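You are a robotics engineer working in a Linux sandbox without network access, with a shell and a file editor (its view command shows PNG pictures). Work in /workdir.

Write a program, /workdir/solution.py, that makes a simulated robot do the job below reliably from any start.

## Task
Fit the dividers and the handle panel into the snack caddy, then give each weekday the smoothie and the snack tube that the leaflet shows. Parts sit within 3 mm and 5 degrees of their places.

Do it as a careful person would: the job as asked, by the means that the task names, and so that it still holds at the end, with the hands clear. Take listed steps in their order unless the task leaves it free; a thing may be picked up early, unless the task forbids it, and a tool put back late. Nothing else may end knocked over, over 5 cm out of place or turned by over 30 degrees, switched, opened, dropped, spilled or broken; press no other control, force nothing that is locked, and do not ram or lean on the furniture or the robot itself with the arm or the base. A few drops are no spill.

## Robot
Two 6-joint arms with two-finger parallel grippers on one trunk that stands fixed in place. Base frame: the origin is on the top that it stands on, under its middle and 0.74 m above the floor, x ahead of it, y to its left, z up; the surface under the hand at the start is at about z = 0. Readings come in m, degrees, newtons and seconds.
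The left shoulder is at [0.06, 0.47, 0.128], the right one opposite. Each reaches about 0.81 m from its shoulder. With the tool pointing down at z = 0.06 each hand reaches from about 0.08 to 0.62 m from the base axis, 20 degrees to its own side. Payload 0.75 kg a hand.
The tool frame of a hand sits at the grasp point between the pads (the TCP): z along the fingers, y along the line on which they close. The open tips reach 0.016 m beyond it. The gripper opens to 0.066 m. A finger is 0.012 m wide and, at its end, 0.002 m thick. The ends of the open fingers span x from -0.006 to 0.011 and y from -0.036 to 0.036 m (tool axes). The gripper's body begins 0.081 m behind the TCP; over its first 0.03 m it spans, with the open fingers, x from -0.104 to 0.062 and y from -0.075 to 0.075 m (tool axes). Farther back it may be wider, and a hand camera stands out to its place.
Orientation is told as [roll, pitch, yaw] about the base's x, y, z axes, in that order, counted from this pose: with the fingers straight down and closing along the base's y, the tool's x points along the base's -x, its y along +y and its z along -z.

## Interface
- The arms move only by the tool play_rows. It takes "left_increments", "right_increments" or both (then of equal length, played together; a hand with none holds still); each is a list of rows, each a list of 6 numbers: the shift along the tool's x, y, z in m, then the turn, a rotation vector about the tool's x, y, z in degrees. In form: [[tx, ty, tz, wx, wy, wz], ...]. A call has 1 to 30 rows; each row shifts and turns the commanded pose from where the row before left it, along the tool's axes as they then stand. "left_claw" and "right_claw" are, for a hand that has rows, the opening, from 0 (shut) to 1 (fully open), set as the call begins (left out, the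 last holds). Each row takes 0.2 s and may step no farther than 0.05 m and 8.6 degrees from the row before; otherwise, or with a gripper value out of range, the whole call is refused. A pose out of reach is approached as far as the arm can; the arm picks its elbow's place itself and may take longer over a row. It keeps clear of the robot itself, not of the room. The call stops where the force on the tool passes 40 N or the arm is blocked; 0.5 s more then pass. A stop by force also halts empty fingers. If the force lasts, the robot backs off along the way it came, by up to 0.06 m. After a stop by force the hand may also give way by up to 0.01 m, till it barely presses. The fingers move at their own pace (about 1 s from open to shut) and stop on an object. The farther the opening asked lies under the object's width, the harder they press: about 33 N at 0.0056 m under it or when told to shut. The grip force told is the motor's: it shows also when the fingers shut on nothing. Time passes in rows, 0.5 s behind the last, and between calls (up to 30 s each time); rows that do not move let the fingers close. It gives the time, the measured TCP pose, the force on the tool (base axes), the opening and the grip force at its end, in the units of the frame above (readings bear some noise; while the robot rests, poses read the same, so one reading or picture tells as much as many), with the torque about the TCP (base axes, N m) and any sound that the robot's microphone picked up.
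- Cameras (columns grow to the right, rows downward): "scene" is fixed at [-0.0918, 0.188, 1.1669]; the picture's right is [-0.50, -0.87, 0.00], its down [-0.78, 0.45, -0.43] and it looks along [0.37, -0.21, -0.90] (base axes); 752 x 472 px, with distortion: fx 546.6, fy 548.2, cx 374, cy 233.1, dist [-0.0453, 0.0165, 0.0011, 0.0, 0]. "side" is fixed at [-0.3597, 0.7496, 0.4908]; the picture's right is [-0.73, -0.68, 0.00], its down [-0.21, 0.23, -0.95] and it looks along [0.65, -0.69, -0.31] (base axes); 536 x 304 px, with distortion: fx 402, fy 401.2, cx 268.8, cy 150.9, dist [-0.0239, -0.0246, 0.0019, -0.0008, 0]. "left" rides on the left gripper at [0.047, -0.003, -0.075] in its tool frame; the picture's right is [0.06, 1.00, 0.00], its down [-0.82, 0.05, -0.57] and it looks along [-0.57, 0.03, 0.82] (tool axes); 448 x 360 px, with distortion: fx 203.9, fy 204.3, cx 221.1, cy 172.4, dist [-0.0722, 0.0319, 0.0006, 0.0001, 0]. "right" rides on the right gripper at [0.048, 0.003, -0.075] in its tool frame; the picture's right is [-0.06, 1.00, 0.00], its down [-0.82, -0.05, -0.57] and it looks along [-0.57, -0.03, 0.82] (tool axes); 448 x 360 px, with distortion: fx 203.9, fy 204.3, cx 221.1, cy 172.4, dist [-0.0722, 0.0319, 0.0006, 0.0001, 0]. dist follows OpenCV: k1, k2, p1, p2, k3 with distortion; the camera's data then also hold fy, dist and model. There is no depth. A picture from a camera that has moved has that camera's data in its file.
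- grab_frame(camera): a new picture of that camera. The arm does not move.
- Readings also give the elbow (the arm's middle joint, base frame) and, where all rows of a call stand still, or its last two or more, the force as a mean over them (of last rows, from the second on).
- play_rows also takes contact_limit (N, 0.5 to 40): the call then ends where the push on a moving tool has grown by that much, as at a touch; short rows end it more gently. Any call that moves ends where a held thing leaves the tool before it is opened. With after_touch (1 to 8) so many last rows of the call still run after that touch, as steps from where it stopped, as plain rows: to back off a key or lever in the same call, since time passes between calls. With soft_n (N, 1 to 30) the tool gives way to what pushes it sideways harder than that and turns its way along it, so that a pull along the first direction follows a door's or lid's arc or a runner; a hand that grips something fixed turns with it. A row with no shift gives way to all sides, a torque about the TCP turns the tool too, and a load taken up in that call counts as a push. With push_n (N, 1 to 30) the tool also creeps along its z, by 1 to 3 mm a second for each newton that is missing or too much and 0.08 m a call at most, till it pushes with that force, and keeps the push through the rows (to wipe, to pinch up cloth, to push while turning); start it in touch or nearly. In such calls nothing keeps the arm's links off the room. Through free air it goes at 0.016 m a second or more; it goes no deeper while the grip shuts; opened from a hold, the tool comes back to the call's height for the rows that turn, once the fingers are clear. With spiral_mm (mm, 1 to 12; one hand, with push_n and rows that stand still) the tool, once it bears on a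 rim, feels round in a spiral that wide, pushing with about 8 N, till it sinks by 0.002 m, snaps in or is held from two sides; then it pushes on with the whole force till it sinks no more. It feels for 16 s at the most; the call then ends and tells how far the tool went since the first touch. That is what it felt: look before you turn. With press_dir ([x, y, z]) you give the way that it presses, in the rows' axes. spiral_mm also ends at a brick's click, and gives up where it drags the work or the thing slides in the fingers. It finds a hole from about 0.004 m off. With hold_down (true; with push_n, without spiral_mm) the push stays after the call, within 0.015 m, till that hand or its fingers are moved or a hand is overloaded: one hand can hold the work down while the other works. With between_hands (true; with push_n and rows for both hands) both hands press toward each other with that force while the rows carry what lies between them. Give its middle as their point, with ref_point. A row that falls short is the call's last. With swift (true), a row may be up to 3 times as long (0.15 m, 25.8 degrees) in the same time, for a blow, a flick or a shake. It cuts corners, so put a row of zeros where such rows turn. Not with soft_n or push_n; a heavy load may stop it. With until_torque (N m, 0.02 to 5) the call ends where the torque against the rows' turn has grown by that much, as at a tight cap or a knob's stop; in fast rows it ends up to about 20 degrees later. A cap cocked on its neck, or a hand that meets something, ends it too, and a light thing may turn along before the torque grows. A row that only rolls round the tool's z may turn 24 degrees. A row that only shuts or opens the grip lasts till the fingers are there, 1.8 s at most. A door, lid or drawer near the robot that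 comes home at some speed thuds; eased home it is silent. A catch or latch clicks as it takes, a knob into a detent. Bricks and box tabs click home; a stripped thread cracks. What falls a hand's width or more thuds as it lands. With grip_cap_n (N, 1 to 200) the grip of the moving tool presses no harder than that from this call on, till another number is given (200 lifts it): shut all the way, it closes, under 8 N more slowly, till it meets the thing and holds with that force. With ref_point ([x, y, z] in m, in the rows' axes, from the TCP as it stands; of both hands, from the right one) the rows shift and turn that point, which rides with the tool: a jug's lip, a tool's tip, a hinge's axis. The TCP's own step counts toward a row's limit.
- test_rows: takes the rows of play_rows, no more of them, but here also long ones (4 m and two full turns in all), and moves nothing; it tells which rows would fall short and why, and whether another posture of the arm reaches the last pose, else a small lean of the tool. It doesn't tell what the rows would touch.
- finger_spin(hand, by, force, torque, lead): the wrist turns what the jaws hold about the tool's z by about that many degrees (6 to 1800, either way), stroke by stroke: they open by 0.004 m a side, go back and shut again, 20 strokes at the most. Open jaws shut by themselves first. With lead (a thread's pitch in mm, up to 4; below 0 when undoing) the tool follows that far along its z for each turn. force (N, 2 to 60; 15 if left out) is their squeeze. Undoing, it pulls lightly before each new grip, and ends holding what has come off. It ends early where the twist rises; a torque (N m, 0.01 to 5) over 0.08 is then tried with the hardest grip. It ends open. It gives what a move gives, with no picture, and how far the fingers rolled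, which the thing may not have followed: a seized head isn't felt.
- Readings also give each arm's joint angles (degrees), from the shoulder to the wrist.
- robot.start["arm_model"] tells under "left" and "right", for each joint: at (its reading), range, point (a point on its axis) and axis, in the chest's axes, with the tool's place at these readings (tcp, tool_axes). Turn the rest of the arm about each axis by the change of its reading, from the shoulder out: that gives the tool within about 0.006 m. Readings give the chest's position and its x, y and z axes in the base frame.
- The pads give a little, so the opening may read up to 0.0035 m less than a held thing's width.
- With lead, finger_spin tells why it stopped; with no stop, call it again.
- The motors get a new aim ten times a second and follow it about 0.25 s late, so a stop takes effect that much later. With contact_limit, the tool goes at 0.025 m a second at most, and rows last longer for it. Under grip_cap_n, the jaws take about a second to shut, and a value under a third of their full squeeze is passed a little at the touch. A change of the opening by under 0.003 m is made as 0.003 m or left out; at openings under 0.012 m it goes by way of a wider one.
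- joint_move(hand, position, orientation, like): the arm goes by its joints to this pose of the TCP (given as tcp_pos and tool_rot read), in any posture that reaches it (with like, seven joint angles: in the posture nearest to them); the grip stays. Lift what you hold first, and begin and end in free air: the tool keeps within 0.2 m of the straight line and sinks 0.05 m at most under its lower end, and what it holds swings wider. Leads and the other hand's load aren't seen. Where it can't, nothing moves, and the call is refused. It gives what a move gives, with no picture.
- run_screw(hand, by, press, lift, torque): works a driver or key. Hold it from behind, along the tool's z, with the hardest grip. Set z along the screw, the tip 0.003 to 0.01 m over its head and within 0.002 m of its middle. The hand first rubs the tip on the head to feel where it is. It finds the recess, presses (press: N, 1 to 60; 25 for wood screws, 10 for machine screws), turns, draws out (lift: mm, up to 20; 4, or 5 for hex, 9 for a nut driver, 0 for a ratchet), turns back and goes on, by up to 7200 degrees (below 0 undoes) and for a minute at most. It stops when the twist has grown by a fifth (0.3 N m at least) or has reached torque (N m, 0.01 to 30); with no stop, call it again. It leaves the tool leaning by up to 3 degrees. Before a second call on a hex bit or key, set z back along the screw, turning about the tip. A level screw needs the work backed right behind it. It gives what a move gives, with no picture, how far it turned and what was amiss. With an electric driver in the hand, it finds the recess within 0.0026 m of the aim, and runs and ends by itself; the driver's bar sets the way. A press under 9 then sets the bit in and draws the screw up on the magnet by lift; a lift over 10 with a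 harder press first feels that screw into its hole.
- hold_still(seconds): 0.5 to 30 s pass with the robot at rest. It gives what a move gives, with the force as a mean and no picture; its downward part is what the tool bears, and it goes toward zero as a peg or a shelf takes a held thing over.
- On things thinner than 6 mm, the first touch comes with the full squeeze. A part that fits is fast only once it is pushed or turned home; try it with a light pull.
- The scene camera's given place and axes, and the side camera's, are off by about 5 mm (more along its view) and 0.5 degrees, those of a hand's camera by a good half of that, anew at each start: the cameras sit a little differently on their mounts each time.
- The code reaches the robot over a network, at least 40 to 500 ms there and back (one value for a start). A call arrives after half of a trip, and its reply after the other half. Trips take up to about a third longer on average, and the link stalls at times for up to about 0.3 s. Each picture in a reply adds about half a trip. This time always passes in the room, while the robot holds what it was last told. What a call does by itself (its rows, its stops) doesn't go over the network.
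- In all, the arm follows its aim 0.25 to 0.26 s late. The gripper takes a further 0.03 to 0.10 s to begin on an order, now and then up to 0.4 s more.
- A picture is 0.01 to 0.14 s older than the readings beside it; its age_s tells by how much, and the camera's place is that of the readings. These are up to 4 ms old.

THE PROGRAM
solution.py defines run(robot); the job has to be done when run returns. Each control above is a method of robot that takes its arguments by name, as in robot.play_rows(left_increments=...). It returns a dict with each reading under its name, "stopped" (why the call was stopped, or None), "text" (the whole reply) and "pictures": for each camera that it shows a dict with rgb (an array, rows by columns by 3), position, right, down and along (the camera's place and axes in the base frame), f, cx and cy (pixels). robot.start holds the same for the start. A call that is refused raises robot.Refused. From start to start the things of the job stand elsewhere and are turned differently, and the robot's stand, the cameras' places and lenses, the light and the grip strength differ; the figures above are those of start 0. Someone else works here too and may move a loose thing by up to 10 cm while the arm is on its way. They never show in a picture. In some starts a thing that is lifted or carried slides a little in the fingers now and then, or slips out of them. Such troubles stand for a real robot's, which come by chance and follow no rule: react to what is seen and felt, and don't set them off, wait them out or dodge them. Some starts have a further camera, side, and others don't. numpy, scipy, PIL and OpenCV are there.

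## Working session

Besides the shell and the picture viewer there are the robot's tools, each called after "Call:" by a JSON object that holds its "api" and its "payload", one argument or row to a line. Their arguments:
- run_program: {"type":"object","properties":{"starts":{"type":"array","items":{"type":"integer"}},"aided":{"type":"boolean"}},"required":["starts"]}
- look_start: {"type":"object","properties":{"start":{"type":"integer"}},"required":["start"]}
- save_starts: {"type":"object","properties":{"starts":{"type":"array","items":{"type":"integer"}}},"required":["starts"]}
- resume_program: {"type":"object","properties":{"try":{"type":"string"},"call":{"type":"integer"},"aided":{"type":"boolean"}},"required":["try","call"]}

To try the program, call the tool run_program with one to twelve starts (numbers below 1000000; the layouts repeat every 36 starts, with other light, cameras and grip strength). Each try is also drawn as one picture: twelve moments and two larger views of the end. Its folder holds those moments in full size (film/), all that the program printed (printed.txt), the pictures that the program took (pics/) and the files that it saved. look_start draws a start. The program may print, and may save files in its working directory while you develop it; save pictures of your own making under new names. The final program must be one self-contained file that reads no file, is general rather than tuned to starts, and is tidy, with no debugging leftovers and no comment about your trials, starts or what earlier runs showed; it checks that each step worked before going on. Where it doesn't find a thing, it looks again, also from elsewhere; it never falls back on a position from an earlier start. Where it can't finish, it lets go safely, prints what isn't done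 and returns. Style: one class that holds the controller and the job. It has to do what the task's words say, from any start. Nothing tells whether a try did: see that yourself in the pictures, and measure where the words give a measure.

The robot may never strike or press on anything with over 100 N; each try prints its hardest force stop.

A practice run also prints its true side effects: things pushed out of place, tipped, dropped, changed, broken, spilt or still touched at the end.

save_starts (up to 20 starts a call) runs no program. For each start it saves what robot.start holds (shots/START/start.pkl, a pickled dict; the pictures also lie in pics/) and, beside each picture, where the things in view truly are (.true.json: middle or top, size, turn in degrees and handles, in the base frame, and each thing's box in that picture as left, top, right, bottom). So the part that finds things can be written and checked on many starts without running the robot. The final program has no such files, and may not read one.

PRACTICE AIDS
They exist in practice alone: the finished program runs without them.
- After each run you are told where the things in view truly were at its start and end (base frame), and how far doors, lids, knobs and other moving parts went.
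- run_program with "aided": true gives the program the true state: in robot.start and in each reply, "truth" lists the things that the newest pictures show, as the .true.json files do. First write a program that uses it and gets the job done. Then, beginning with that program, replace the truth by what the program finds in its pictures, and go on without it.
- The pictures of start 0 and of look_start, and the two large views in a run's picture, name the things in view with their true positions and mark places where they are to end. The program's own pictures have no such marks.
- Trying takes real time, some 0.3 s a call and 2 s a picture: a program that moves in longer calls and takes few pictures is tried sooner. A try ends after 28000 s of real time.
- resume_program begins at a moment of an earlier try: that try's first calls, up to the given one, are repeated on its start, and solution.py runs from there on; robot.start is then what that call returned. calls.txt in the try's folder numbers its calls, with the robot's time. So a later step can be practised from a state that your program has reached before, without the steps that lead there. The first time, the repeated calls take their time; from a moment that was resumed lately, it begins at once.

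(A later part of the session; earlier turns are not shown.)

Call:
{"api": "run_program", "payload": {
  "starts": [162086,675051,949984,904589,78030,304507,142688,588045,901282,533831,560688,772261],
  "aided": true
}}

```text
start 162086: the program ran to its end; ended at 855 s after 521 calls; force stops 0; side effects: none; picture: runs/033_start162086/film.png
truly, at the start (base frame, m): snack caddy middle [0.264, -0.044, 0.028], turned -36.0 degrees; divider middle [0.293, 0.342, 0.034], turned 0.0 degrees; divider middle [0.293, 0.282, 0.034], turned 0.0 degrees; divider middle [0.293, 0.222, 0.034], turned 0.0 degrees; divider middle [0.293, 0.162, 0.034], turned 0.0 degrees; handle panel middle [0.408, 0.252, 0.072], turned -90.0 degrees; strawberry smoothie middle [0.408, -0.315, 0.059], turned -105.0 degrees; mango smoothie middle [0.339, -0.238, 0.059], turned 93.0 degrees; blueberry smoothie middle [0.437, -0.232, 0.059], turned 59.0 degrees; strawberry smoothie middle [0.429, -0.549, 0.019], turned 2.0 degrees; mango smoothie middle [0.408, -0.381, 0.059], turned -69.0 degrees; raisin tube middle [0.233, -0.361, 0.05], turned 24.0 degrees; pistachio tube middle [0.291, -0.422, 0.05], turned 164.0 degrees; apricot tube middle [0.094, -0.297, 0.041], turned -177.0 degrees; cashew tube middle [0.32, -0.348, 0.05], turned -58.0 degrees; almond tube middle [0.271, -0.241, 0.05], turned -73.0 degrees
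truly, at the end (base frame, m): snack caddy middle [0.27, -0.044, 0.028], turned -28.0 degrees; divider middle [0.293, -0.056, 0.031], turned -118.0 degrees; divider middle [0.249, -0.033, 0.031], turned -118.0 degrees; divider middle [0.337, -0.079, 0.031], turned -118.0 degrees; divider middle [0.205, -0.009, 0.031], turned -118.0 degrees; handle panel middle [0.271, -0.044, 0.069], turned 152.0 degrees; strawberry smoothie middle [0.194, 0.025, 0.056], turned -73.0 degrees; mango smoothie middle [0.372, -0.069, 0.056], turned 95.0 degrees; blueberry smoothie middle [0.283, -0.021, 0.056], turned 92.0 degrees; strawberry smoothie middle [0.328, -0.044, 0.056], turned -84.0 degrees; mango smoothie middle [0.238, 0.001, 0.056], turned -5.0 degrees; raisin tube middle [0.171, -0.021, 0.047], turned -95.0 degrees; pistachio tube middle [0.214, -0.044, 0.047], turned -178.0 degrees; apricot tube middle [0.259, -0.067, 0.047], turned -54.0 degrees; cashew tube middle [0.303, -0.091, 0.047], turned 4.0 degrees; almond tube middle [0.347, -0.113, 0.047], turned -11.0 degrees
384 regrip 2.4
OK worst 1.9

start 675051: the program ran to its end; ended at 816 s after 481 calls; force stops 0; side effects: none; picture: runs/033_start675051/film.png
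truly, at the start (base frame, m): snack caddy middle [0.244, -0.027, 0.028], turned -37.0 degrees; divider middle [0.293, 0.342, 0.034], turned 0.0 degrees; divider middle [0.293, 0.282, 0.034], turned 0.0 degrees; divider middle [0.293, 0.222, 0.034], turned 0.0 degrees; divider middle [0.293, 0.162, 0.034], turned 0.0 degrees; handle panel middle [0.408, 0.252, 0.072], turned -90.0 degrees; strawberry smoothie middle [0.424, -0.388, 0.059], turned 118.0 degrees; mango smoothie middle [0.429, -0.179, 0.05], turned 33.0 degrees; blueberry smoothie middle [0.408, -0.249, 0.059], turned -87.0 degrees; strawberry smoothie middle [0.428, -0.469, 0.059], turned -75.0 degrees; mango smoothie middle [0.33, -0.222, 0.059], turned -139.0 degrees; raisin tube middle [0.097, -0.343, 0.041], turned -40.0 degrees; pistachio tube middle [0.318, -0.412, 0.05], turned 25.0 degrees; apricot tube middle [0.116, -0.28, 0.041], turned -89.0 degrees; cashew tube middle [0.333, -0.315, 0.05], turned -100.0 degrees; almond tube middle [0.258, -0.249, 0.05], turned -108.0 degrees
truly, at the end (base frame, m): snack caddy middle [0.246, -0.028, 0.028], turned -37.0 degrees; divider middle [0.306, -0.074, 0.031], turned -127.0 degrees; divider middle [0.267, -0.044, 0.031], turned -127.0 degrees; divider middle [0.227, -0.014, 0.031], turned -127.0 degrees; divider middle [0.187, 0.017, 0.031], turned 53.0 degrees; handle panel middle [0.246, -0.028, 0.069], turned 143.0 degrees; strawberry smoothie middle [0.181, 0.052, 0.056], turned 155.0 degrees; mango smoothie middle [0.343, -0.067, 0.056], turned 42.0 degrees; blueberry smoothie middle [0.262, -0.009, 0.056], turned 111.0 degrees; strawberry smoothie middle [0.302, -0.038, 0.056], turned -25.0 degrees; mango smoothie middle [0.222,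 0.023, 0.056], turned -117.0 degrees; raisin tube middle [0.151, 0.011, 0.047], turned 69.0 degrees; pistachio tube middle [0.19, -0.018, 0.047], turned 32.0 degrees; apricot tube middle [0.232, -0.048, 0.047], turned 42.0 degrees; cashew tube middle [0.271, -0.079, 0.047], turned -47.0 degrees; almond tube middle [0.31, -0.108, 0.047], turned -56.0 degrees
309 Looking again, as the right arm reports: stopped in row 4 (right hand): the held thing left the tool.
391 Looking again, as the right arm reports: stopped in row 5 (right hand): the held thing left the tool.
OK worst 2.0

start 949984: the program ran to its end; ended at 879 s after 469 calls; force stops 0; side effects: none; picture: runs/033_start949984/film.png
truly, at the start (base frame, m): snack caddy middle [0.298, -0.028, 0.028], turned 145.0 degrees; divider middle [0.293, 0.342, 0.034], turned 0.0 degrees; divider middle [0.293, 0.282, 0.034], turned 0.0 degrees; divider middle [0.293, 0.222, 0.034], turned 0.0 degrees; divider middle [0.293, 0.162, 0.034], turned 0.0 degrees; handle panel middle [0.408, 0.252, 0.072], turned -90.0 degrees; strawberry smoothie middle [0.408, -0.315, 0.059], turned -105.0 degrees; mango smoothie middle [0.305, -0.241, 0.059], turned 38.0 degrees; blueberry smoothie middle [0.422, -0.186, 0.05], turned 179.0 degrees; strawberry smoothie middle [0.237, -0.447, 0.059], turned -79.0 degrees; mango smoothie middle [0.408, -0.381, 0.059], turned -69.0 degrees; raisin tube middle [0.267, -0.367, 0.05], turned -8.0 degrees; pistachio tube middle [0.333, -0.381, 0.05], turned -84.0 degrees; apricot tube middle [0.071, -0.266, 0.041], turned -20.0 degrees; cashew tube middle [0.333, -0.315, 0.05], turned -100.0 degrees; almond tube middle [0.232, -0.248, 0.05], turned 27.0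 degrees
truly, at the end (base frame, m): snack caddy middle [0.293, -0.014, 0.028], turned 155.0 degrees; divider middle [0.271, -0.004, 0.031], turned -115.0 degrees; divider middle [0.316, -0.025, 0.031], turned -115.0 degrees; divider middle [0.225, 0.018, 0.031], turned -116.0 degrees; divider middle [0.361, -0.047, 0.031], turned -115.0 degrees; handle panel middle [0.294, -0.014, 0.069], turned 155.0 degrees; strawberry smoothie middle [0.373, -0.081, 0.056], turned -72.0 degrees; mango smoothie middle [0.327, -0.06, 0.056], turned 72.0 degrees; blueberry smoothie middle [0.282, -0.039, 0.056], turned -148.0 degrees; strawberry smoothie middle [0.236, -0.016, 0.056], turned -30.0 degrees; mango smoothie middle [0.191, 0.005, 0.056], turned 25.0 degrees; raisin tube middle [0.394, -0.034, 0.047], turned 160.0 degrees; pistachio tube middle [0.35, -0.012, 0.047], turned -65.0 degrees; apricot tube middle [0.304, 0.008, 0.047], turned -61.0 degrees; cashew tube middle [0.259, 0.03, 0.047], turned -37.0 degrees; almond tube middle [0.215, 0.053, 0.047], turned 90.0 degrees
391 regrip 2.4
OK worst 1.9

start 904589: the program ran to its end; ended at 794 s after 470 calls; force stops 0; side effects: none; picture: runs/033_start904589/film.png
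truly, at the start (base frame, m): snack caddy middle [0.22, -0.003, 0.028], turned 168.0 degrees; divider middle [0.293, 0.342, 0.034], turned 0.0 degrees; divider middle [0.293, 0.282, 0.034], turned 0.0 degrees; divider middle [0.293, 0.222, 0.034], turned 0.0 degrees; divider middle [0.293, 0.162, 0.034], turned 0.0 degrees; handle panel middle [0.408, 0.252, 0.072], turned -90.0 degrees; strawberry smoothie middle [0.408, -0.315, 0.059], turned -105.0 degrees; mango smoothie middle [0.333, -0.249, 0.059], turned -96.0 degrees; blueberry smoothie middle [0.408, -0.249, 0.059], turned -87.0 degrees; strawberry smoothie middle [0.261, -0.467, 0.059], turned 20.0 degrees; mango smoothie middle [0.42, -0.433, 0.059], turned 109.0 degrees; raisin tube middle [0.106, -0.266, 0.041], turned 62.0 degrees; pistachio tube middle [0.333, -0.381, 0.05], turned -84.0 degrees; apricot tube middle [0.224, -0.34, 0.05], turned -118.0 degrees; cashew tube middle [0.239, -0.234, 0.05], turned -20.0 degrees; almond tube middle [0.406, -0.17, 0.041], turned -142.0 degrees
truly, at the end (base frame, m): snack caddy middle [0.218, -0.002, 0.028], turned 167.0 degrees; divider middle [0.145, 0.014, 0.031], turned -103.0 degrees; divider middle [0.193, 0.004, 0.031], turned -103.0 degrees; divider middle [0.242, -0.007, 0.031], turned -103.0 degrees; divider middle [0.291, -0.018, 0.031], turned -103.0 degrees; handle panel middle [0.218, -0.002, 0.069], turned 167.0 degrees; strawberry smoothie middle [0.311, -0.049, 0.056], turned -57.0 degrees; mango smoothie middle [0.114, -0.006, 0.056], turned -124.0 degrees; blueberry smoothie middle [0.212, -0.028, 0.056], turned -40.0 degrees; strawberry smoothie middle [0.162, -0.016, 0.056], turned 83.0 degrees; mango smoothie middle [0.262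, -0.038, 0.056], turned -160.0 degrees; raisin tube middle [0.321, 0.001, 0.047], turned 21.0 degrees; pistachio tube middle [0.272, 0.011, 0.047], turned -51.0 degrees; apricot tube middle [0.218, 0.022, 0.047], turned -58.0 degrees; cashew tube middle [0.175, 0.033, 0.047], turned 27.0 degrees; almond tube middle [0.127, 0.045, 0.047], turned -66.0 degrees
BAD 15 apr 6.1/0 worst 1.8

start 78030: the program ran to its end; ended at 859 s after 523 calls; force stops 0; side effects: none; picture: runs/033_start78030/film.png
truly, at the start (base frame, m): snack caddy middle [0.234, 0.017, 0.028], turned 169.0 degrees; divider middle [0.293, 0.342, 0.034], turned 0.0 degrees; divider middle [0.293, 0.282, 0.034], turned 0.0 degrees; divider middle [0.293, 0.222, 0.034], turned 0.0 degrees; divider middle [0.293, 0.162, 0.034], turned 0.0 degrees; handle panel middle [0.408, 0.252, 0.072], turned -90.0 degrees; strawberry smoothie middle [0.426, -0.176, 0.05], turned 131.0 degrees; mango smoothie middle [0.229, -0.168, 0.05], turned 20.0 degrees; blueberry smoothie middle [0.345, -0.336, 0.059], turned 93.0 degrees; strawberry smoothie middle [0.343, -0.55, 0.02], turned 0.0 degrees; mango smoothie middle [0.408, -0.381, 0.059], turned -69.0 degrees; raisin tube middle [0.258, -0.315, 0.05], turned -76.0 degrees; pistachio tube middle [0.254, -0.435, 0.05], turned 95.0 degrees; apricot tube middle [0.178, -0.286, 0.018], turned 74.0 degrees; cashew tube middle [0.325, -0.397, 0.05], turned -27.0 degrees; almond tube middle [0.258, -0.249, 0.05], turned -108.0 degrees
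truly, at the end (base frame, m): snack caddy middle [0.235, 0.018, 0.028], turned 169.0 degrees; divider middle [0.162, 0.032, 0.031], turned -101.0 degrees; divider middle [0.211, 0.023, 0.031], turned -101.0 degrees; divider middle [0.26, 0.013, 0.031], turned -101.0 degrees; divider middle [0.309, 0.004, 0.031], turned -101.0 degrees; handle panel middle [0.236, 0.018, 0.069], turned -11.0 degrees; strawberry smoothie middle [0.328, -0.026, 0.056], turned 149.0 degrees; mango smoothie middle [0.279, -0.016, 0.056], turned 39.0 degrees; blueberry smoothie middle [0.232, -0.007, 0.056], turned 139.0 degrees; strawberry smoothie middle [0.182, 0.002, 0.056], turned -140.0 degrees; mango smoothie middle [0.134, 0.011, 0.056], turned -3.0 degrees; raisin tube middle [0.337, 0.025, 0.047], turned -176.0 degrees; pistachio tube middle [0.288, 0.034, 0.047], turned 130.0 degrees; apricot tube middle [0.24, 0.043, 0.047], turned 140.0 degrees; cashew tube middle [0.19, 0.053, 0.047], turned 67.0 degrees; almond tube middle [0.143, 0.062, 0.047], turned -29.0 degrees
447 regrip 2.3
OK worst 2.5

start 304507: the program ran to its end; ended at 794 s after 505 calls; force stops 0; side effects: none; picture: runs/033_start304507/film.png
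truly, at the start (base frame, m): snack caddy middle [0.275, -0.042, 0.028], turned -79.0 degrees; divider middle [0.293, 0.342, 0.034], turned 0.0 degrees; divider middle [0.293, 0.282, 0.034], turned 0.0 degrees; divider middle [0.293, 0.222, 0.034], turned 0.0 degrees; divider middle [0.293, 0.162, 0.034], turned 0.0 degrees; handle panel middle [0.408, 0.252, 0.072], turned -90.0 degrees; strawberry smoothie middle [0.408, -0.315, 0.059], turned -105.0 degrees; mango smoothie middle [0.321, -0.246, 0.059], turned -110.0 degrees; blueberry smoothie middle [0.507, -0.29, 0.02], turned -92.0 degrees; strawberry smoothie middle [0.336, -0.464, 0.059], turned -61.0 degrees; mango smoothie middle [0.265, -0.418, 0.059], turned 100.0 degrees; raisin tube middle [0.129, -0.263, 0.041], turned 84.0 degrees; pistachio tube middle [0.333, -0.381, 0.05], turned -84.0 degrees; apricot tube middle [0.225, -0.333, 0.05], turned 40.0 degrees; cashew tube middle [0.333, -0.315, 0.05], turned -100.0 degrees; almond tube middle [0.421, -0.169, 0.041], turned -137.0 degrees
truly, at the end (base frame, m): snack caddy middle [0.269, -0.021, 0.028], turned -97.0 degrees; divider middle [0.259, -0.096, 0.031], turned -8.0 degrees; divider middle [0.265, -0.047, 0.031], turned -7.0 degrees; divider middle [0.272, 0.003, 0.031], turned -7.0 degrees; divider middle [0.278, 0.053, 0.031], turned 173.0 degrees; handle panel middle [0.268, -0.022, 0.069], turned 83.0 degrees; strawberry smoothie middle [0.307, 0.074, 0.056], turned -68.0 degrees; mango smoothie middle [0.282, -0.124, 0.056], turned -103.0 degrees; blueberry smoothie middle [0.293, -0.025, 0.056], turned 66.0 degrees; strawberry smoothie middle [0.287, -0.075, 0.056], turned -83.0 degrees; mango smoothie middle [0.301, 0.024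, 0.056], turned 47.0 degrees; raisin tube middle [0.255, 0.082, 0.047], turned -166.0 degrees; pistachio tube middle [0.25, 0.031, 0.047], turned 13.0 degrees; apricot tube middle [0.243, -0.018, 0.047], turned -147.0 degrees; cashew tube middle [0.236, -0.068, 0.047], turned -109.0 degrees; almond tube middle [0.23, -0.117, 0.047], turned -145.0 degrees
OK worst 2.4

start 142688: the program ran to its end; ended at 910 s after 549 calls; force stops 1, the hardest at 40 N; side effects: none; picture: runs/033_start142688/film.png
truly, at the start (base frame, m): snack caddy middle [0.304, -0.06, 0.028], turned 160.0 degrees; divider middle [0.293, 0.342, 0.034], turned 0.0 degrees; divider middle [0.293, 0.282, 0.034], turned 0.0 degrees; divider middle [0.293, 0.222, 0.034], turned 0.0 degrees; divider middle [0.293, 0.162, 0.034], turned 0.0 degrees; handle panel middle [0.408, 0.252, 0.072], turned -90.0 degrees; strawberry smoothie middle [0.408, -0.315, 0.059], turned -104.0 degrees; mango smoothie middle [0.332, -0.25, 0.059], turned -95.0 degrees; blueberry smoothie middle [0.437, -0.234, 0.059], turned 80.0 degrees; strawberry smoothie middle [0.524, -0.453, 0.019], turned 94.0 degrees; mango smoothie middle [0.434, -0.387, 0.059], turned -124.0 degrees; raisin tube middle [0.245, -0.345, 0.05], turned 16.0 degrees; pistachio tube middle [0.319, -0.413, 0.05], turned -123.0 degrees; apricot tube middle [0.147, -0.254, 0.041], turned -174.0 degrees; cashew tube middle [0.333, -0.316, 0.05], turned -99.0 degrees; almond tube middle [0.257, -0.251, 0.05], turned -107.0 degrees
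truly, at the end (base frame, m): snack caddy middle [0.297, -0.045, 0.028], turned 169.0 degrees; divider middle [0.224, -0.031, 0.031], turned -101.0 degrees; divider middle [0.273, -0.04, 0.031], turned -100.0 degrees; divider middle [0.322, -0.05, 0.031], turned -100.0 degrees; divider middle [0.372, -0.059, 0.031], turned -101.0 degrees; handle panel middle [0.298, -0.046, 0.069], turned 169.0 degrees; strawberry smoothie middle [0.392, -0.089, 0.056], turned -100.0 degrees; mango smoothie middle [0.194, -0.053, 0.056], turned -61.0 degrees; blueberry smoothie middle [0.294, -0.069, 0.056], turned 132.0 degrees; strawberry smoothie middle [0.243, -0.061, 0.056], turned -67.0 degrees; mango smoothie middle [0.342, -0.079, 0.056], turned -63.0 degrees; raisin tube middle [0.4, -0.039, 0.047], turned -43.0 degrees; pistachio tube middle [0.351, -0.028, 0.047], turned -103.0 degrees; apricot tube middle [0.303, -0.02, 0.047], turned -169.0 degrees; cashew tube middle [0.253, -0.012, 0.047], turned -50.0 degrees; almond tube middle [0.204, -0.001, 0.047], turned -28.0 degrees
735 Looking again, as the right arm reports: stopped in row 22 (right hand): the held thing left the tool.
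Looking again, as the right arm reports: stopped in row 4 (right hand): the held thing left the tool.
766 Looking again, as the right arm reports: stopped in row 3 (right hand): the force on the tool passed its limit at 40 N (the readings are from after the stop).
793 Looking again, as the right arm does not get to its goal.
OK worst 2.8

start 588045: the program ran to its end; ended at 846 s after 517 calls; force stops 0; side effects: none; picture: runs/033_start588045/film.png
truly, at the start (base frame, m): snack caddy middle [0.348, -0.049, 0.028], turned -58.0 degrees; divider middle [0.293, 0.342, 0.034], turned 0.0 degrees; divider middle [0.293, 0.282, 0.034], turned 0.0 degrees; divider middle [0.293, 0.222, 0.034], turned 0.0 degrees; divider middle [0.293, 0.162, 0.034], turned 0.0 degrees; handle panel middle [0.408, 0.252, 0.072], turned -90.0 degrees; strawberry smoothie middle [0.408, -0.315, 0.059], turned -105.0 degrees; mango smoothie middle [0.333, -0.249, 0.059], turned -96.0 degrees; blueberry smoothie middle [0.432, -0.247, 0.059], turned 128.0 degrees; strawberry smoothie middle [0.255, -0.471, 0.059], turned 12.0 degrees; mango smoothie middle [0.442, -0.416, 0.059], turned 152.0 degrees; raisin tube middle [0.135, -0.313, 0.041], turned 106.0 degrees; pistachio tube middle [0.381, -0.403, 0.05], turned -106.0 degrees; apricot tube middle [0.237, -0.39, 0.05], turned 140.0 degrees; cashew tube middle [0.333, -0.315, 0.05], turned -100.0 degrees; almond tube middle [0.236, -0.241, 0.05], turned 85.0 degrees
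truly, at the end (base frame, m): snack caddy middle [0.283, -0.025, 0.028], turned -47.0 degrees; divider middle [0.3, -0.044, 0.031], turned -137.0 degrees; divider middle [0.334, -0.08, 0.031], turned -137.0 degrees; divider middle [0.266, -0.008, 0.031], turned -137.0 degrees; divider middle [0.232, 0.03, 0.031], turned 43.0 degrees; handle panel middle [0.283, -0.026, 0.069], turned 133.0 degrees; strawberry smoothie middle [0.234, 0.065, 0.056], turned -93.0 degrees; mango smoothie middle [0.37, -0.081, 0.056], turned -86.0 degrees; blueberry smoothie middle [0.303, -0.008, 0.056], turned 143.0 degrees; strawberry smoothie middle [0.337, -0.045, 0.056], turned 55.0 degrees; mango smoothie middle [0.268, 0.029, 0.056], turned 25.0 degrees; raisin tube middle [0.197, 0.031, 0.047], turned -179.0 degrees; pistachio tube middle [0.229, -0.006, 0.047], turned -76.0 degrees; apricot tube middle [0.265, -0.043, 0.047], turned 107.0 degrees; cashew tube middle [0.299, -0.079, 0.047], turned -59.0 degrees; almond tube middle [0.331, -0.115, 0.047], turned -23.0 degrees
43 Looking again, as the caddy is not where it was.
381 regrip 2.0
458 Looking again, as the right arm reports: stopped in row 5 (right hand): the held thing left the tool.
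OK worst 1.9

start 901282: the program ran to its end; ended at 954 s after 556 calls; force stops 0; side effects: none; picture: runs/033_start901282/film.png
truly, at the start (base frame, m): snack caddy middle [0.234, -0.045, 0.028], turned -124.0 degrees; divider middle [0.293, 0.342, 0.034], turned 0.0 degrees; divider middle [0.293, 0.282, 0.034], turned 0.0 degrees; divider middle [0.293, 0.222, 0.034], turned 0.0 degrees; divider middle [0.293, 0.162, 0.034], turned 0.0 degrees; handle panel middle [0.408, 0.252, 0.072], turned -90.0 degrees; strawberry smoothie middle [0.433, -0.181, 0.05], turned -46.0 degrees; mango smoothie middle [0.304, -0.255, 0.059], turned 136.0 degrees; blueberry smoothie middle [0.37, -0.247, 0.059], turned -14.0 degrees; strawberry smoothie middle [0.438, -0.554, 0.019], turned 2.0 degrees; mango smoothie middle [0.513, -0.295, 0.02], turned -87.0 degrees; raisin tube middle [0.153, -0.31, 0.018], turned 92.0 degrees; pistachio tube middle [0.325, -0.409, 0.05], turned -175.0 degrees; apricot tube middle [0.157, -0.356, 0.018], turned -104.0 degrees; cashew tube middle [0.343, -0.327, 0.05], turned -179.0 degrees; almond tube middle [0.238, -0.248, 0.05], turned -92.0 degrees
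truly, at the end (base frame, m): snack caddy middle [0.234, -0.053, 0.028], turned -123.0 degrees; divider middle [0.193, -0.115, 0.031], turned -33.0 degrees; divider middle [0.22, -0.074, 0.031], turned -33.0 degrees; divider middle [0.247, -0.032, 0.031], turned -33.0 degrees; divider middle [0.274, 0.01, 0.031], turned -33.0 degrees; handle panel middle [0.234, -0.052, 0.069], turned 57.0 degrees; strawberry smoothie middle [0.228, -0.108, 0.056], turned -140.0 degrees; mango smoothie middle [0.201, -0.151, 0.056], turned 163.0 degrees; blueberry smoothie middle [0.255, -0.066, 0.056], turned -77.0 degrees; strawberry smoothie middle [0.309, 0.016, 0.056], turned 158.0 degrees; mango smoothie middle [0.283, -0.025, 0.056], turned -174.0 degrees; raisin tube middle [0.267, 0.044, 0.047], turned -36.0 degrees; pistachio tube middle [0.24, 0.003, 0.047], turned -57.0 degrees; apricot tube middle [0.212, -0.039, 0.047], turned 9.0 degrees; cashew tube middle [0.184, -0.081, 0.047], turned -46.0 degrees; almond tube middle [0.157, -0.122, 0.047], turned 85.0 degrees
OK worst 1.8

start 533831: the program ran to its end; ended at 811 s after 502 calls; force stops 0; side effects: none; picture: runs/033_start533831/film.png
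truly, at the start (base frame, m): snack caddy middle [0.297, -0.059, 0.028], turned 7.0 degrees; divider middle [0.293, 0.342, 0.034], turned 0.0 degrees; divider middle [0.293, 0.282, 0.034], turned 0.0 degrees; divider middle [0.293, 0.222, 0.034], turned 0.0 degrees; divider middle [0.293, 0.162, 0.034], turned 0.0 degrees; handle panel middle [0.408, 0.252, 0.072], turned -90.0 degrees; strawberry smoothie middle [0.515, -0.306, 0.019], turned 91.0 degrees; mango smoothie middle [0.333, -0.249, 0.059], turned -96.0 degrees; blueberry smoothie middle [0.426, -0.227, 0.059], turned -122.0 degrees; strawberry smoothie middle [0.436, -0.446, 0.059], turned 105.0 degrees; mango smoothie middle [0.234, -0.183, 0.05], turned -108.0 degrees; raisin tube middle [0.286, -0.35, 0.05], turned -145.0 degrees; pistachio tube middle [0.324, -0.432, 0.05], turned 70.0 degrees; apricot tube middle [0.135, -0.272, 0.041], turned -109.0 degrees; cashew tube middle [0.378, -0.306, 0.05], turned -15.0 degrees; almond tube middle [0.225, -0.251, 0.05], turned 145.0 degrees
truly, at the end (base frame, m): snack caddy middle [0.305, -0.059, 0.028], turned 7.0 degrees; divider middle [0.23, -0.068, 0.031], turned -82.0 degrees; divider middle [0.28, -0.062, 0.031], turned -82.0 degrees; divider middle [0.33, -0.056, 0.031], turned -83.0 degrees; divider middle [0.379, -0.049, 0.031], turned -83.0 degrees; handle panel middle [0.305, -0.058, 0.069], turned -173.0 degrees; strawberry smoothie middle [0.203, -0.046, 0.056], turned -49.0 degrees; mango smoothie middle [0.252, -0.039, 0.056], turned -45.0 degrees; blueberry smoothie middle [0.302, -0.033, 0.056], turned -53.0 degrees; strawberry smoothie middle [0.351, -0.026, 0.056], turned -173.0 degrees; mango smoothie middle [0.399, -0.02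, 0.056], turned -131.0 degrees; raisin tube middle [0.209, -0.098, 0.047], turned -136.0 degrees; pistachio tube middle [0.258, -0.09, 0.047], turned 123.0 degrees; apricot tube middle [0.308, -0.084, 0.047], turned 65.0 degrees; cashew tube middle [0.357, -0.079, 0.047], turned 83.0 degrees; almond tube middle [0.407, -0.072, 0.047], turned 21.0 degrees
675 Looking again, as the right arm reports: stopped in row 5 (right hand): the held thing left the tool.
OK worst 1.9

start 560688: the program ran to its end; ended at 1035 s after 548 calls; force stops 0; side effects: none; picture: runs/033_start560688/film.png
truly, at the start (base frame, m): snack caddy middle [0.278, -0.043, 0.028], turned 67.0 degrees; divider middle [0.293, 0.342, 0.034], turned 0.0 degrees; divider middle [0.293, 0.282, 0.034], turned 0.0 degrees; divider middle [0.293, 0.222, 0.034], turned 0.0 degrees; divider middle [0.293, 0.162, 0.034], turned 0.0 degrees; handle panel middle [0.408, 0.252, 0.072], turned -90.0 degrees; strawberry smoothie middle [0.408, -0.315, 0.059], turned -105.0 degrees; mango smoothie middle [0.246, -0.436, 0.059], turned 88.0 degrees; blueberry smoothie middle [0.355, -0.233, 0.059], turned -9.0 degrees; strawberry smoothie middle [0.351, -0.475, 0.059], turned -32.0 degrees; mango smoothie middle [0.408, -0.381, 0.059], turned -69.0 degrees; raisin tube middle [0.115, -0.253, 0.041], turned -127.0 degrees; pistachio tube middle [0.445, -0.15, 0.018], turned -11.0 degrees; apricot tube middle [0.185, -0.272, 0.041], turned 27.0 degrees; cashew tube middle [0.296, -0.351, 0.05], turned 13.0 degrees; almond tube middle [0.258, -0.249, 0.05], turned -108.0 degrees
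truly, at the end (base frame, m): snack caddy middle [0.278, -0.041, 0.028], turned 69.0 degrees; divider middle [0.25, -0.112, 0.031], turned -21.0 degrees; divider middle [0.268, -0.065, 0.031], turned -21.0 degrees; divider middle [0.287, -0.018, 0.031], turned -21.0 degrees; divider middle [0.305, 0.028, 0.031], turned -22.0 degrees; handle panel middle [0.278, -0.042, 0.069], turned 68.0 degrees; strawberry smoothie middle [0.217, -0.125, 0.056], turned -66.0 degrees; mango smoothie middle [0.29, 0.06, 0.056], turned 111.0 degrees; blueberry smoothie middle [0.254, -0.032, 0.056], turned 103.0 degrees; strawberry smoothie middle [0.271, 0.015, 0.056], turned -84.0 degrees; mango smoothie middle [0.236, -0.079, 0.056], turned 91.0 degrees; raisin tube middle [0.265, -0.143, 0.047], turned -75.0 degrees; pistachio tube middle [0.284, -0.098, 0.047], turned -167.0 degrees; apricot tube middle [0.302, -0.052, 0.047], turned -10.0 degrees; cashew tube middle [0.321, -0.004, 0.047], turned -7.0 degrees; almond tube middle [0.338, 0.041, 0.047], turned 171.0 degrees
442 Looking again, as the right arm does not get to its goal.
898 Looking again, as the right arm reports: stopped in row 4 (right hand): the held thing left the tool.
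955 Looking again, as the right arm does not get to its goal.
OK worst 1.7

start 772261: the program ran to its end; ended at 864 s after 515 calls; force stops 0; side effects: none; picture: runs/033_start772261/film.png
truly, at the start (base frame, m): snack caddy middle [0.235, -0.043, 0.028], turned -176.0 degrees; divider middle [0.293, 0.342, 0.034], turned 0.0 degrees; divider middle [0.293, 0.282, 0.034], turned 0.0 degrees; divider middle [0.293, 0.222, 0.034], turned 0.0 degrees; divider middle [0.293, 0.162, 0.034], turned 0.0 degrees; handle panel middle [0.408, 0.252, 0.072], turned -90.0 degrees; strawberry smoothie middle [0.408, -0.315, 0.059], turned -105.0 degrees; mango smoothie middle [0.333, -0.249, 0.059], turned -96.0 degrees; blueberry smoothie middle [0.325, -0.322, 0.059], turned -72.0 degrees; strawberry smoothie middle [0.311, -0.555, 0.019], turned 1.0 degrees; mango smoothie middle [0.423, -0.396, 0.059], turned -158.0 degrees; raisin tube middle [0.251, -0.358, 0.05], turned 169.0 degrees; pistachio tube middle [0.307, -0.411, 0.05], turned -84.0 degrees; apricot tube middle [0.108, -0.319, 0.041], turned -151.0 degrees; cashew tube middle [0.451, -0.169, 0.041], turned 116.0 degrees; almond tube middle [0.241, -0.224, 0.05], turned -133.0 degrees
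truly, at the end (base frame, m): snack caddy middle [0.234, -0.041, 0.028], turned -175.0 degrees; divider middle [0.159, -0.048, 0.031], turned -85.0 degrees; divider middle [0.209, -0.044, 0.031], turned -85.0 degrees; divider middle [0.259, -0.039, 0.031], turned -85.0 degrees; divider middle [0.309, -0.035, 0.031], turned -85.0 degrees; handle panel middle [0.233, -0.041, 0.069], turned -175.0 degrees; strawberry smoothie middle [0.336, -0.057, 0.056], turned -85.0 degrees; mango smoothie middle [0.137, -0.076, 0.056], turned -62.0 degrees; blueberry smoothie middle [0.238, -0.066, 0.056], turned 174.0 degrees; strawberry smoothie middle [0.186, -0.071, 0.056], turned -148.0 degrees; mango smoothie middle [0.287, -0.061, 0.056], turned -78.0 degrees; raisin tube middle [0.331, -0.006, 0.047], turned -172.0 degrees; pistachio tube middle [0.282, -0.01, 0.047], turned 161.0 degrees; apricot tube middle [0.231, -0.015, 0.047], turned -100.0 degrees; cashew tube middle [0.182, -0.019, 0.047], turned -180.0 degrees; almond tube middle [0.132, -0.025, 0.047], turned -52.0 degrees
471 put back
OK worst 1.9
```

```bash
cd /workdir && ls && ls runs | tail -30 && wc -l src/*.py
```

```text
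__pycache__
b.sh
core.py
dev.py
ed.py
exp
lg.sh
lint.py
measure.py
mk.sh
mont.py
old
ov1.py
pics
rackviews.pkl
runs
shots
solution.py
src
st.py
start0
t1.py
t10.py
t11.py
t12.py
t13.py
t14.py
t15.py
t16.py
t17.py
t18.py
t19.py
t2.py
t20.py
t21.py
t22.py
t23.py
t24.py
t25.py
t26.py
t27.py
t28.py
t29.py
t3.py
t30.py
t31.py
t32.py
t33.py
t34.py
t35.py
t36.py
t37.py
t38.py
t39.py
t4.py
t40.py
t41.py
t42.py
t43.py
t44.py
t45.py
t46.py
t47.py
t48.py
t49.py
t5.py
t50.py
t51.py
t52.py
t53.py
t54.py
t55.py
t56.py
t57.py
t58.py
t59.py
t6.py
t60.py
t61.py
t62.py
t63.py
t64.py
t65.py
t66.py
t67.py
t7.py
t8.py
t9.py
v
031_start104
031_start106
031_start107
031_start108
031_start109
031_start110
031_start111
031_start96
032_start1012
032_start1013
032_start1014
032_start1015
032_start1016
032_start1017
032_start1018
032_start1019
032_start1020
032_start1021
033_start142688
033_start162086
033_start304507
033_start533831
033_start560688
033_start588045
033_start675051
033_start772261
033_start78030
033_start901282
033_start904589
033_start949984
   222 src/00_geometry.py
   337 src/10_vision.py
   202 src/20_models.py
    59 src/25_items.py
   193 src/30_scene.py
    68 src/35_panel.py
   536 src/50_robot.py
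   270 src/60_parts.py
   265 src/70_filling.py
   127 src/80_job.py
  2279 total
```

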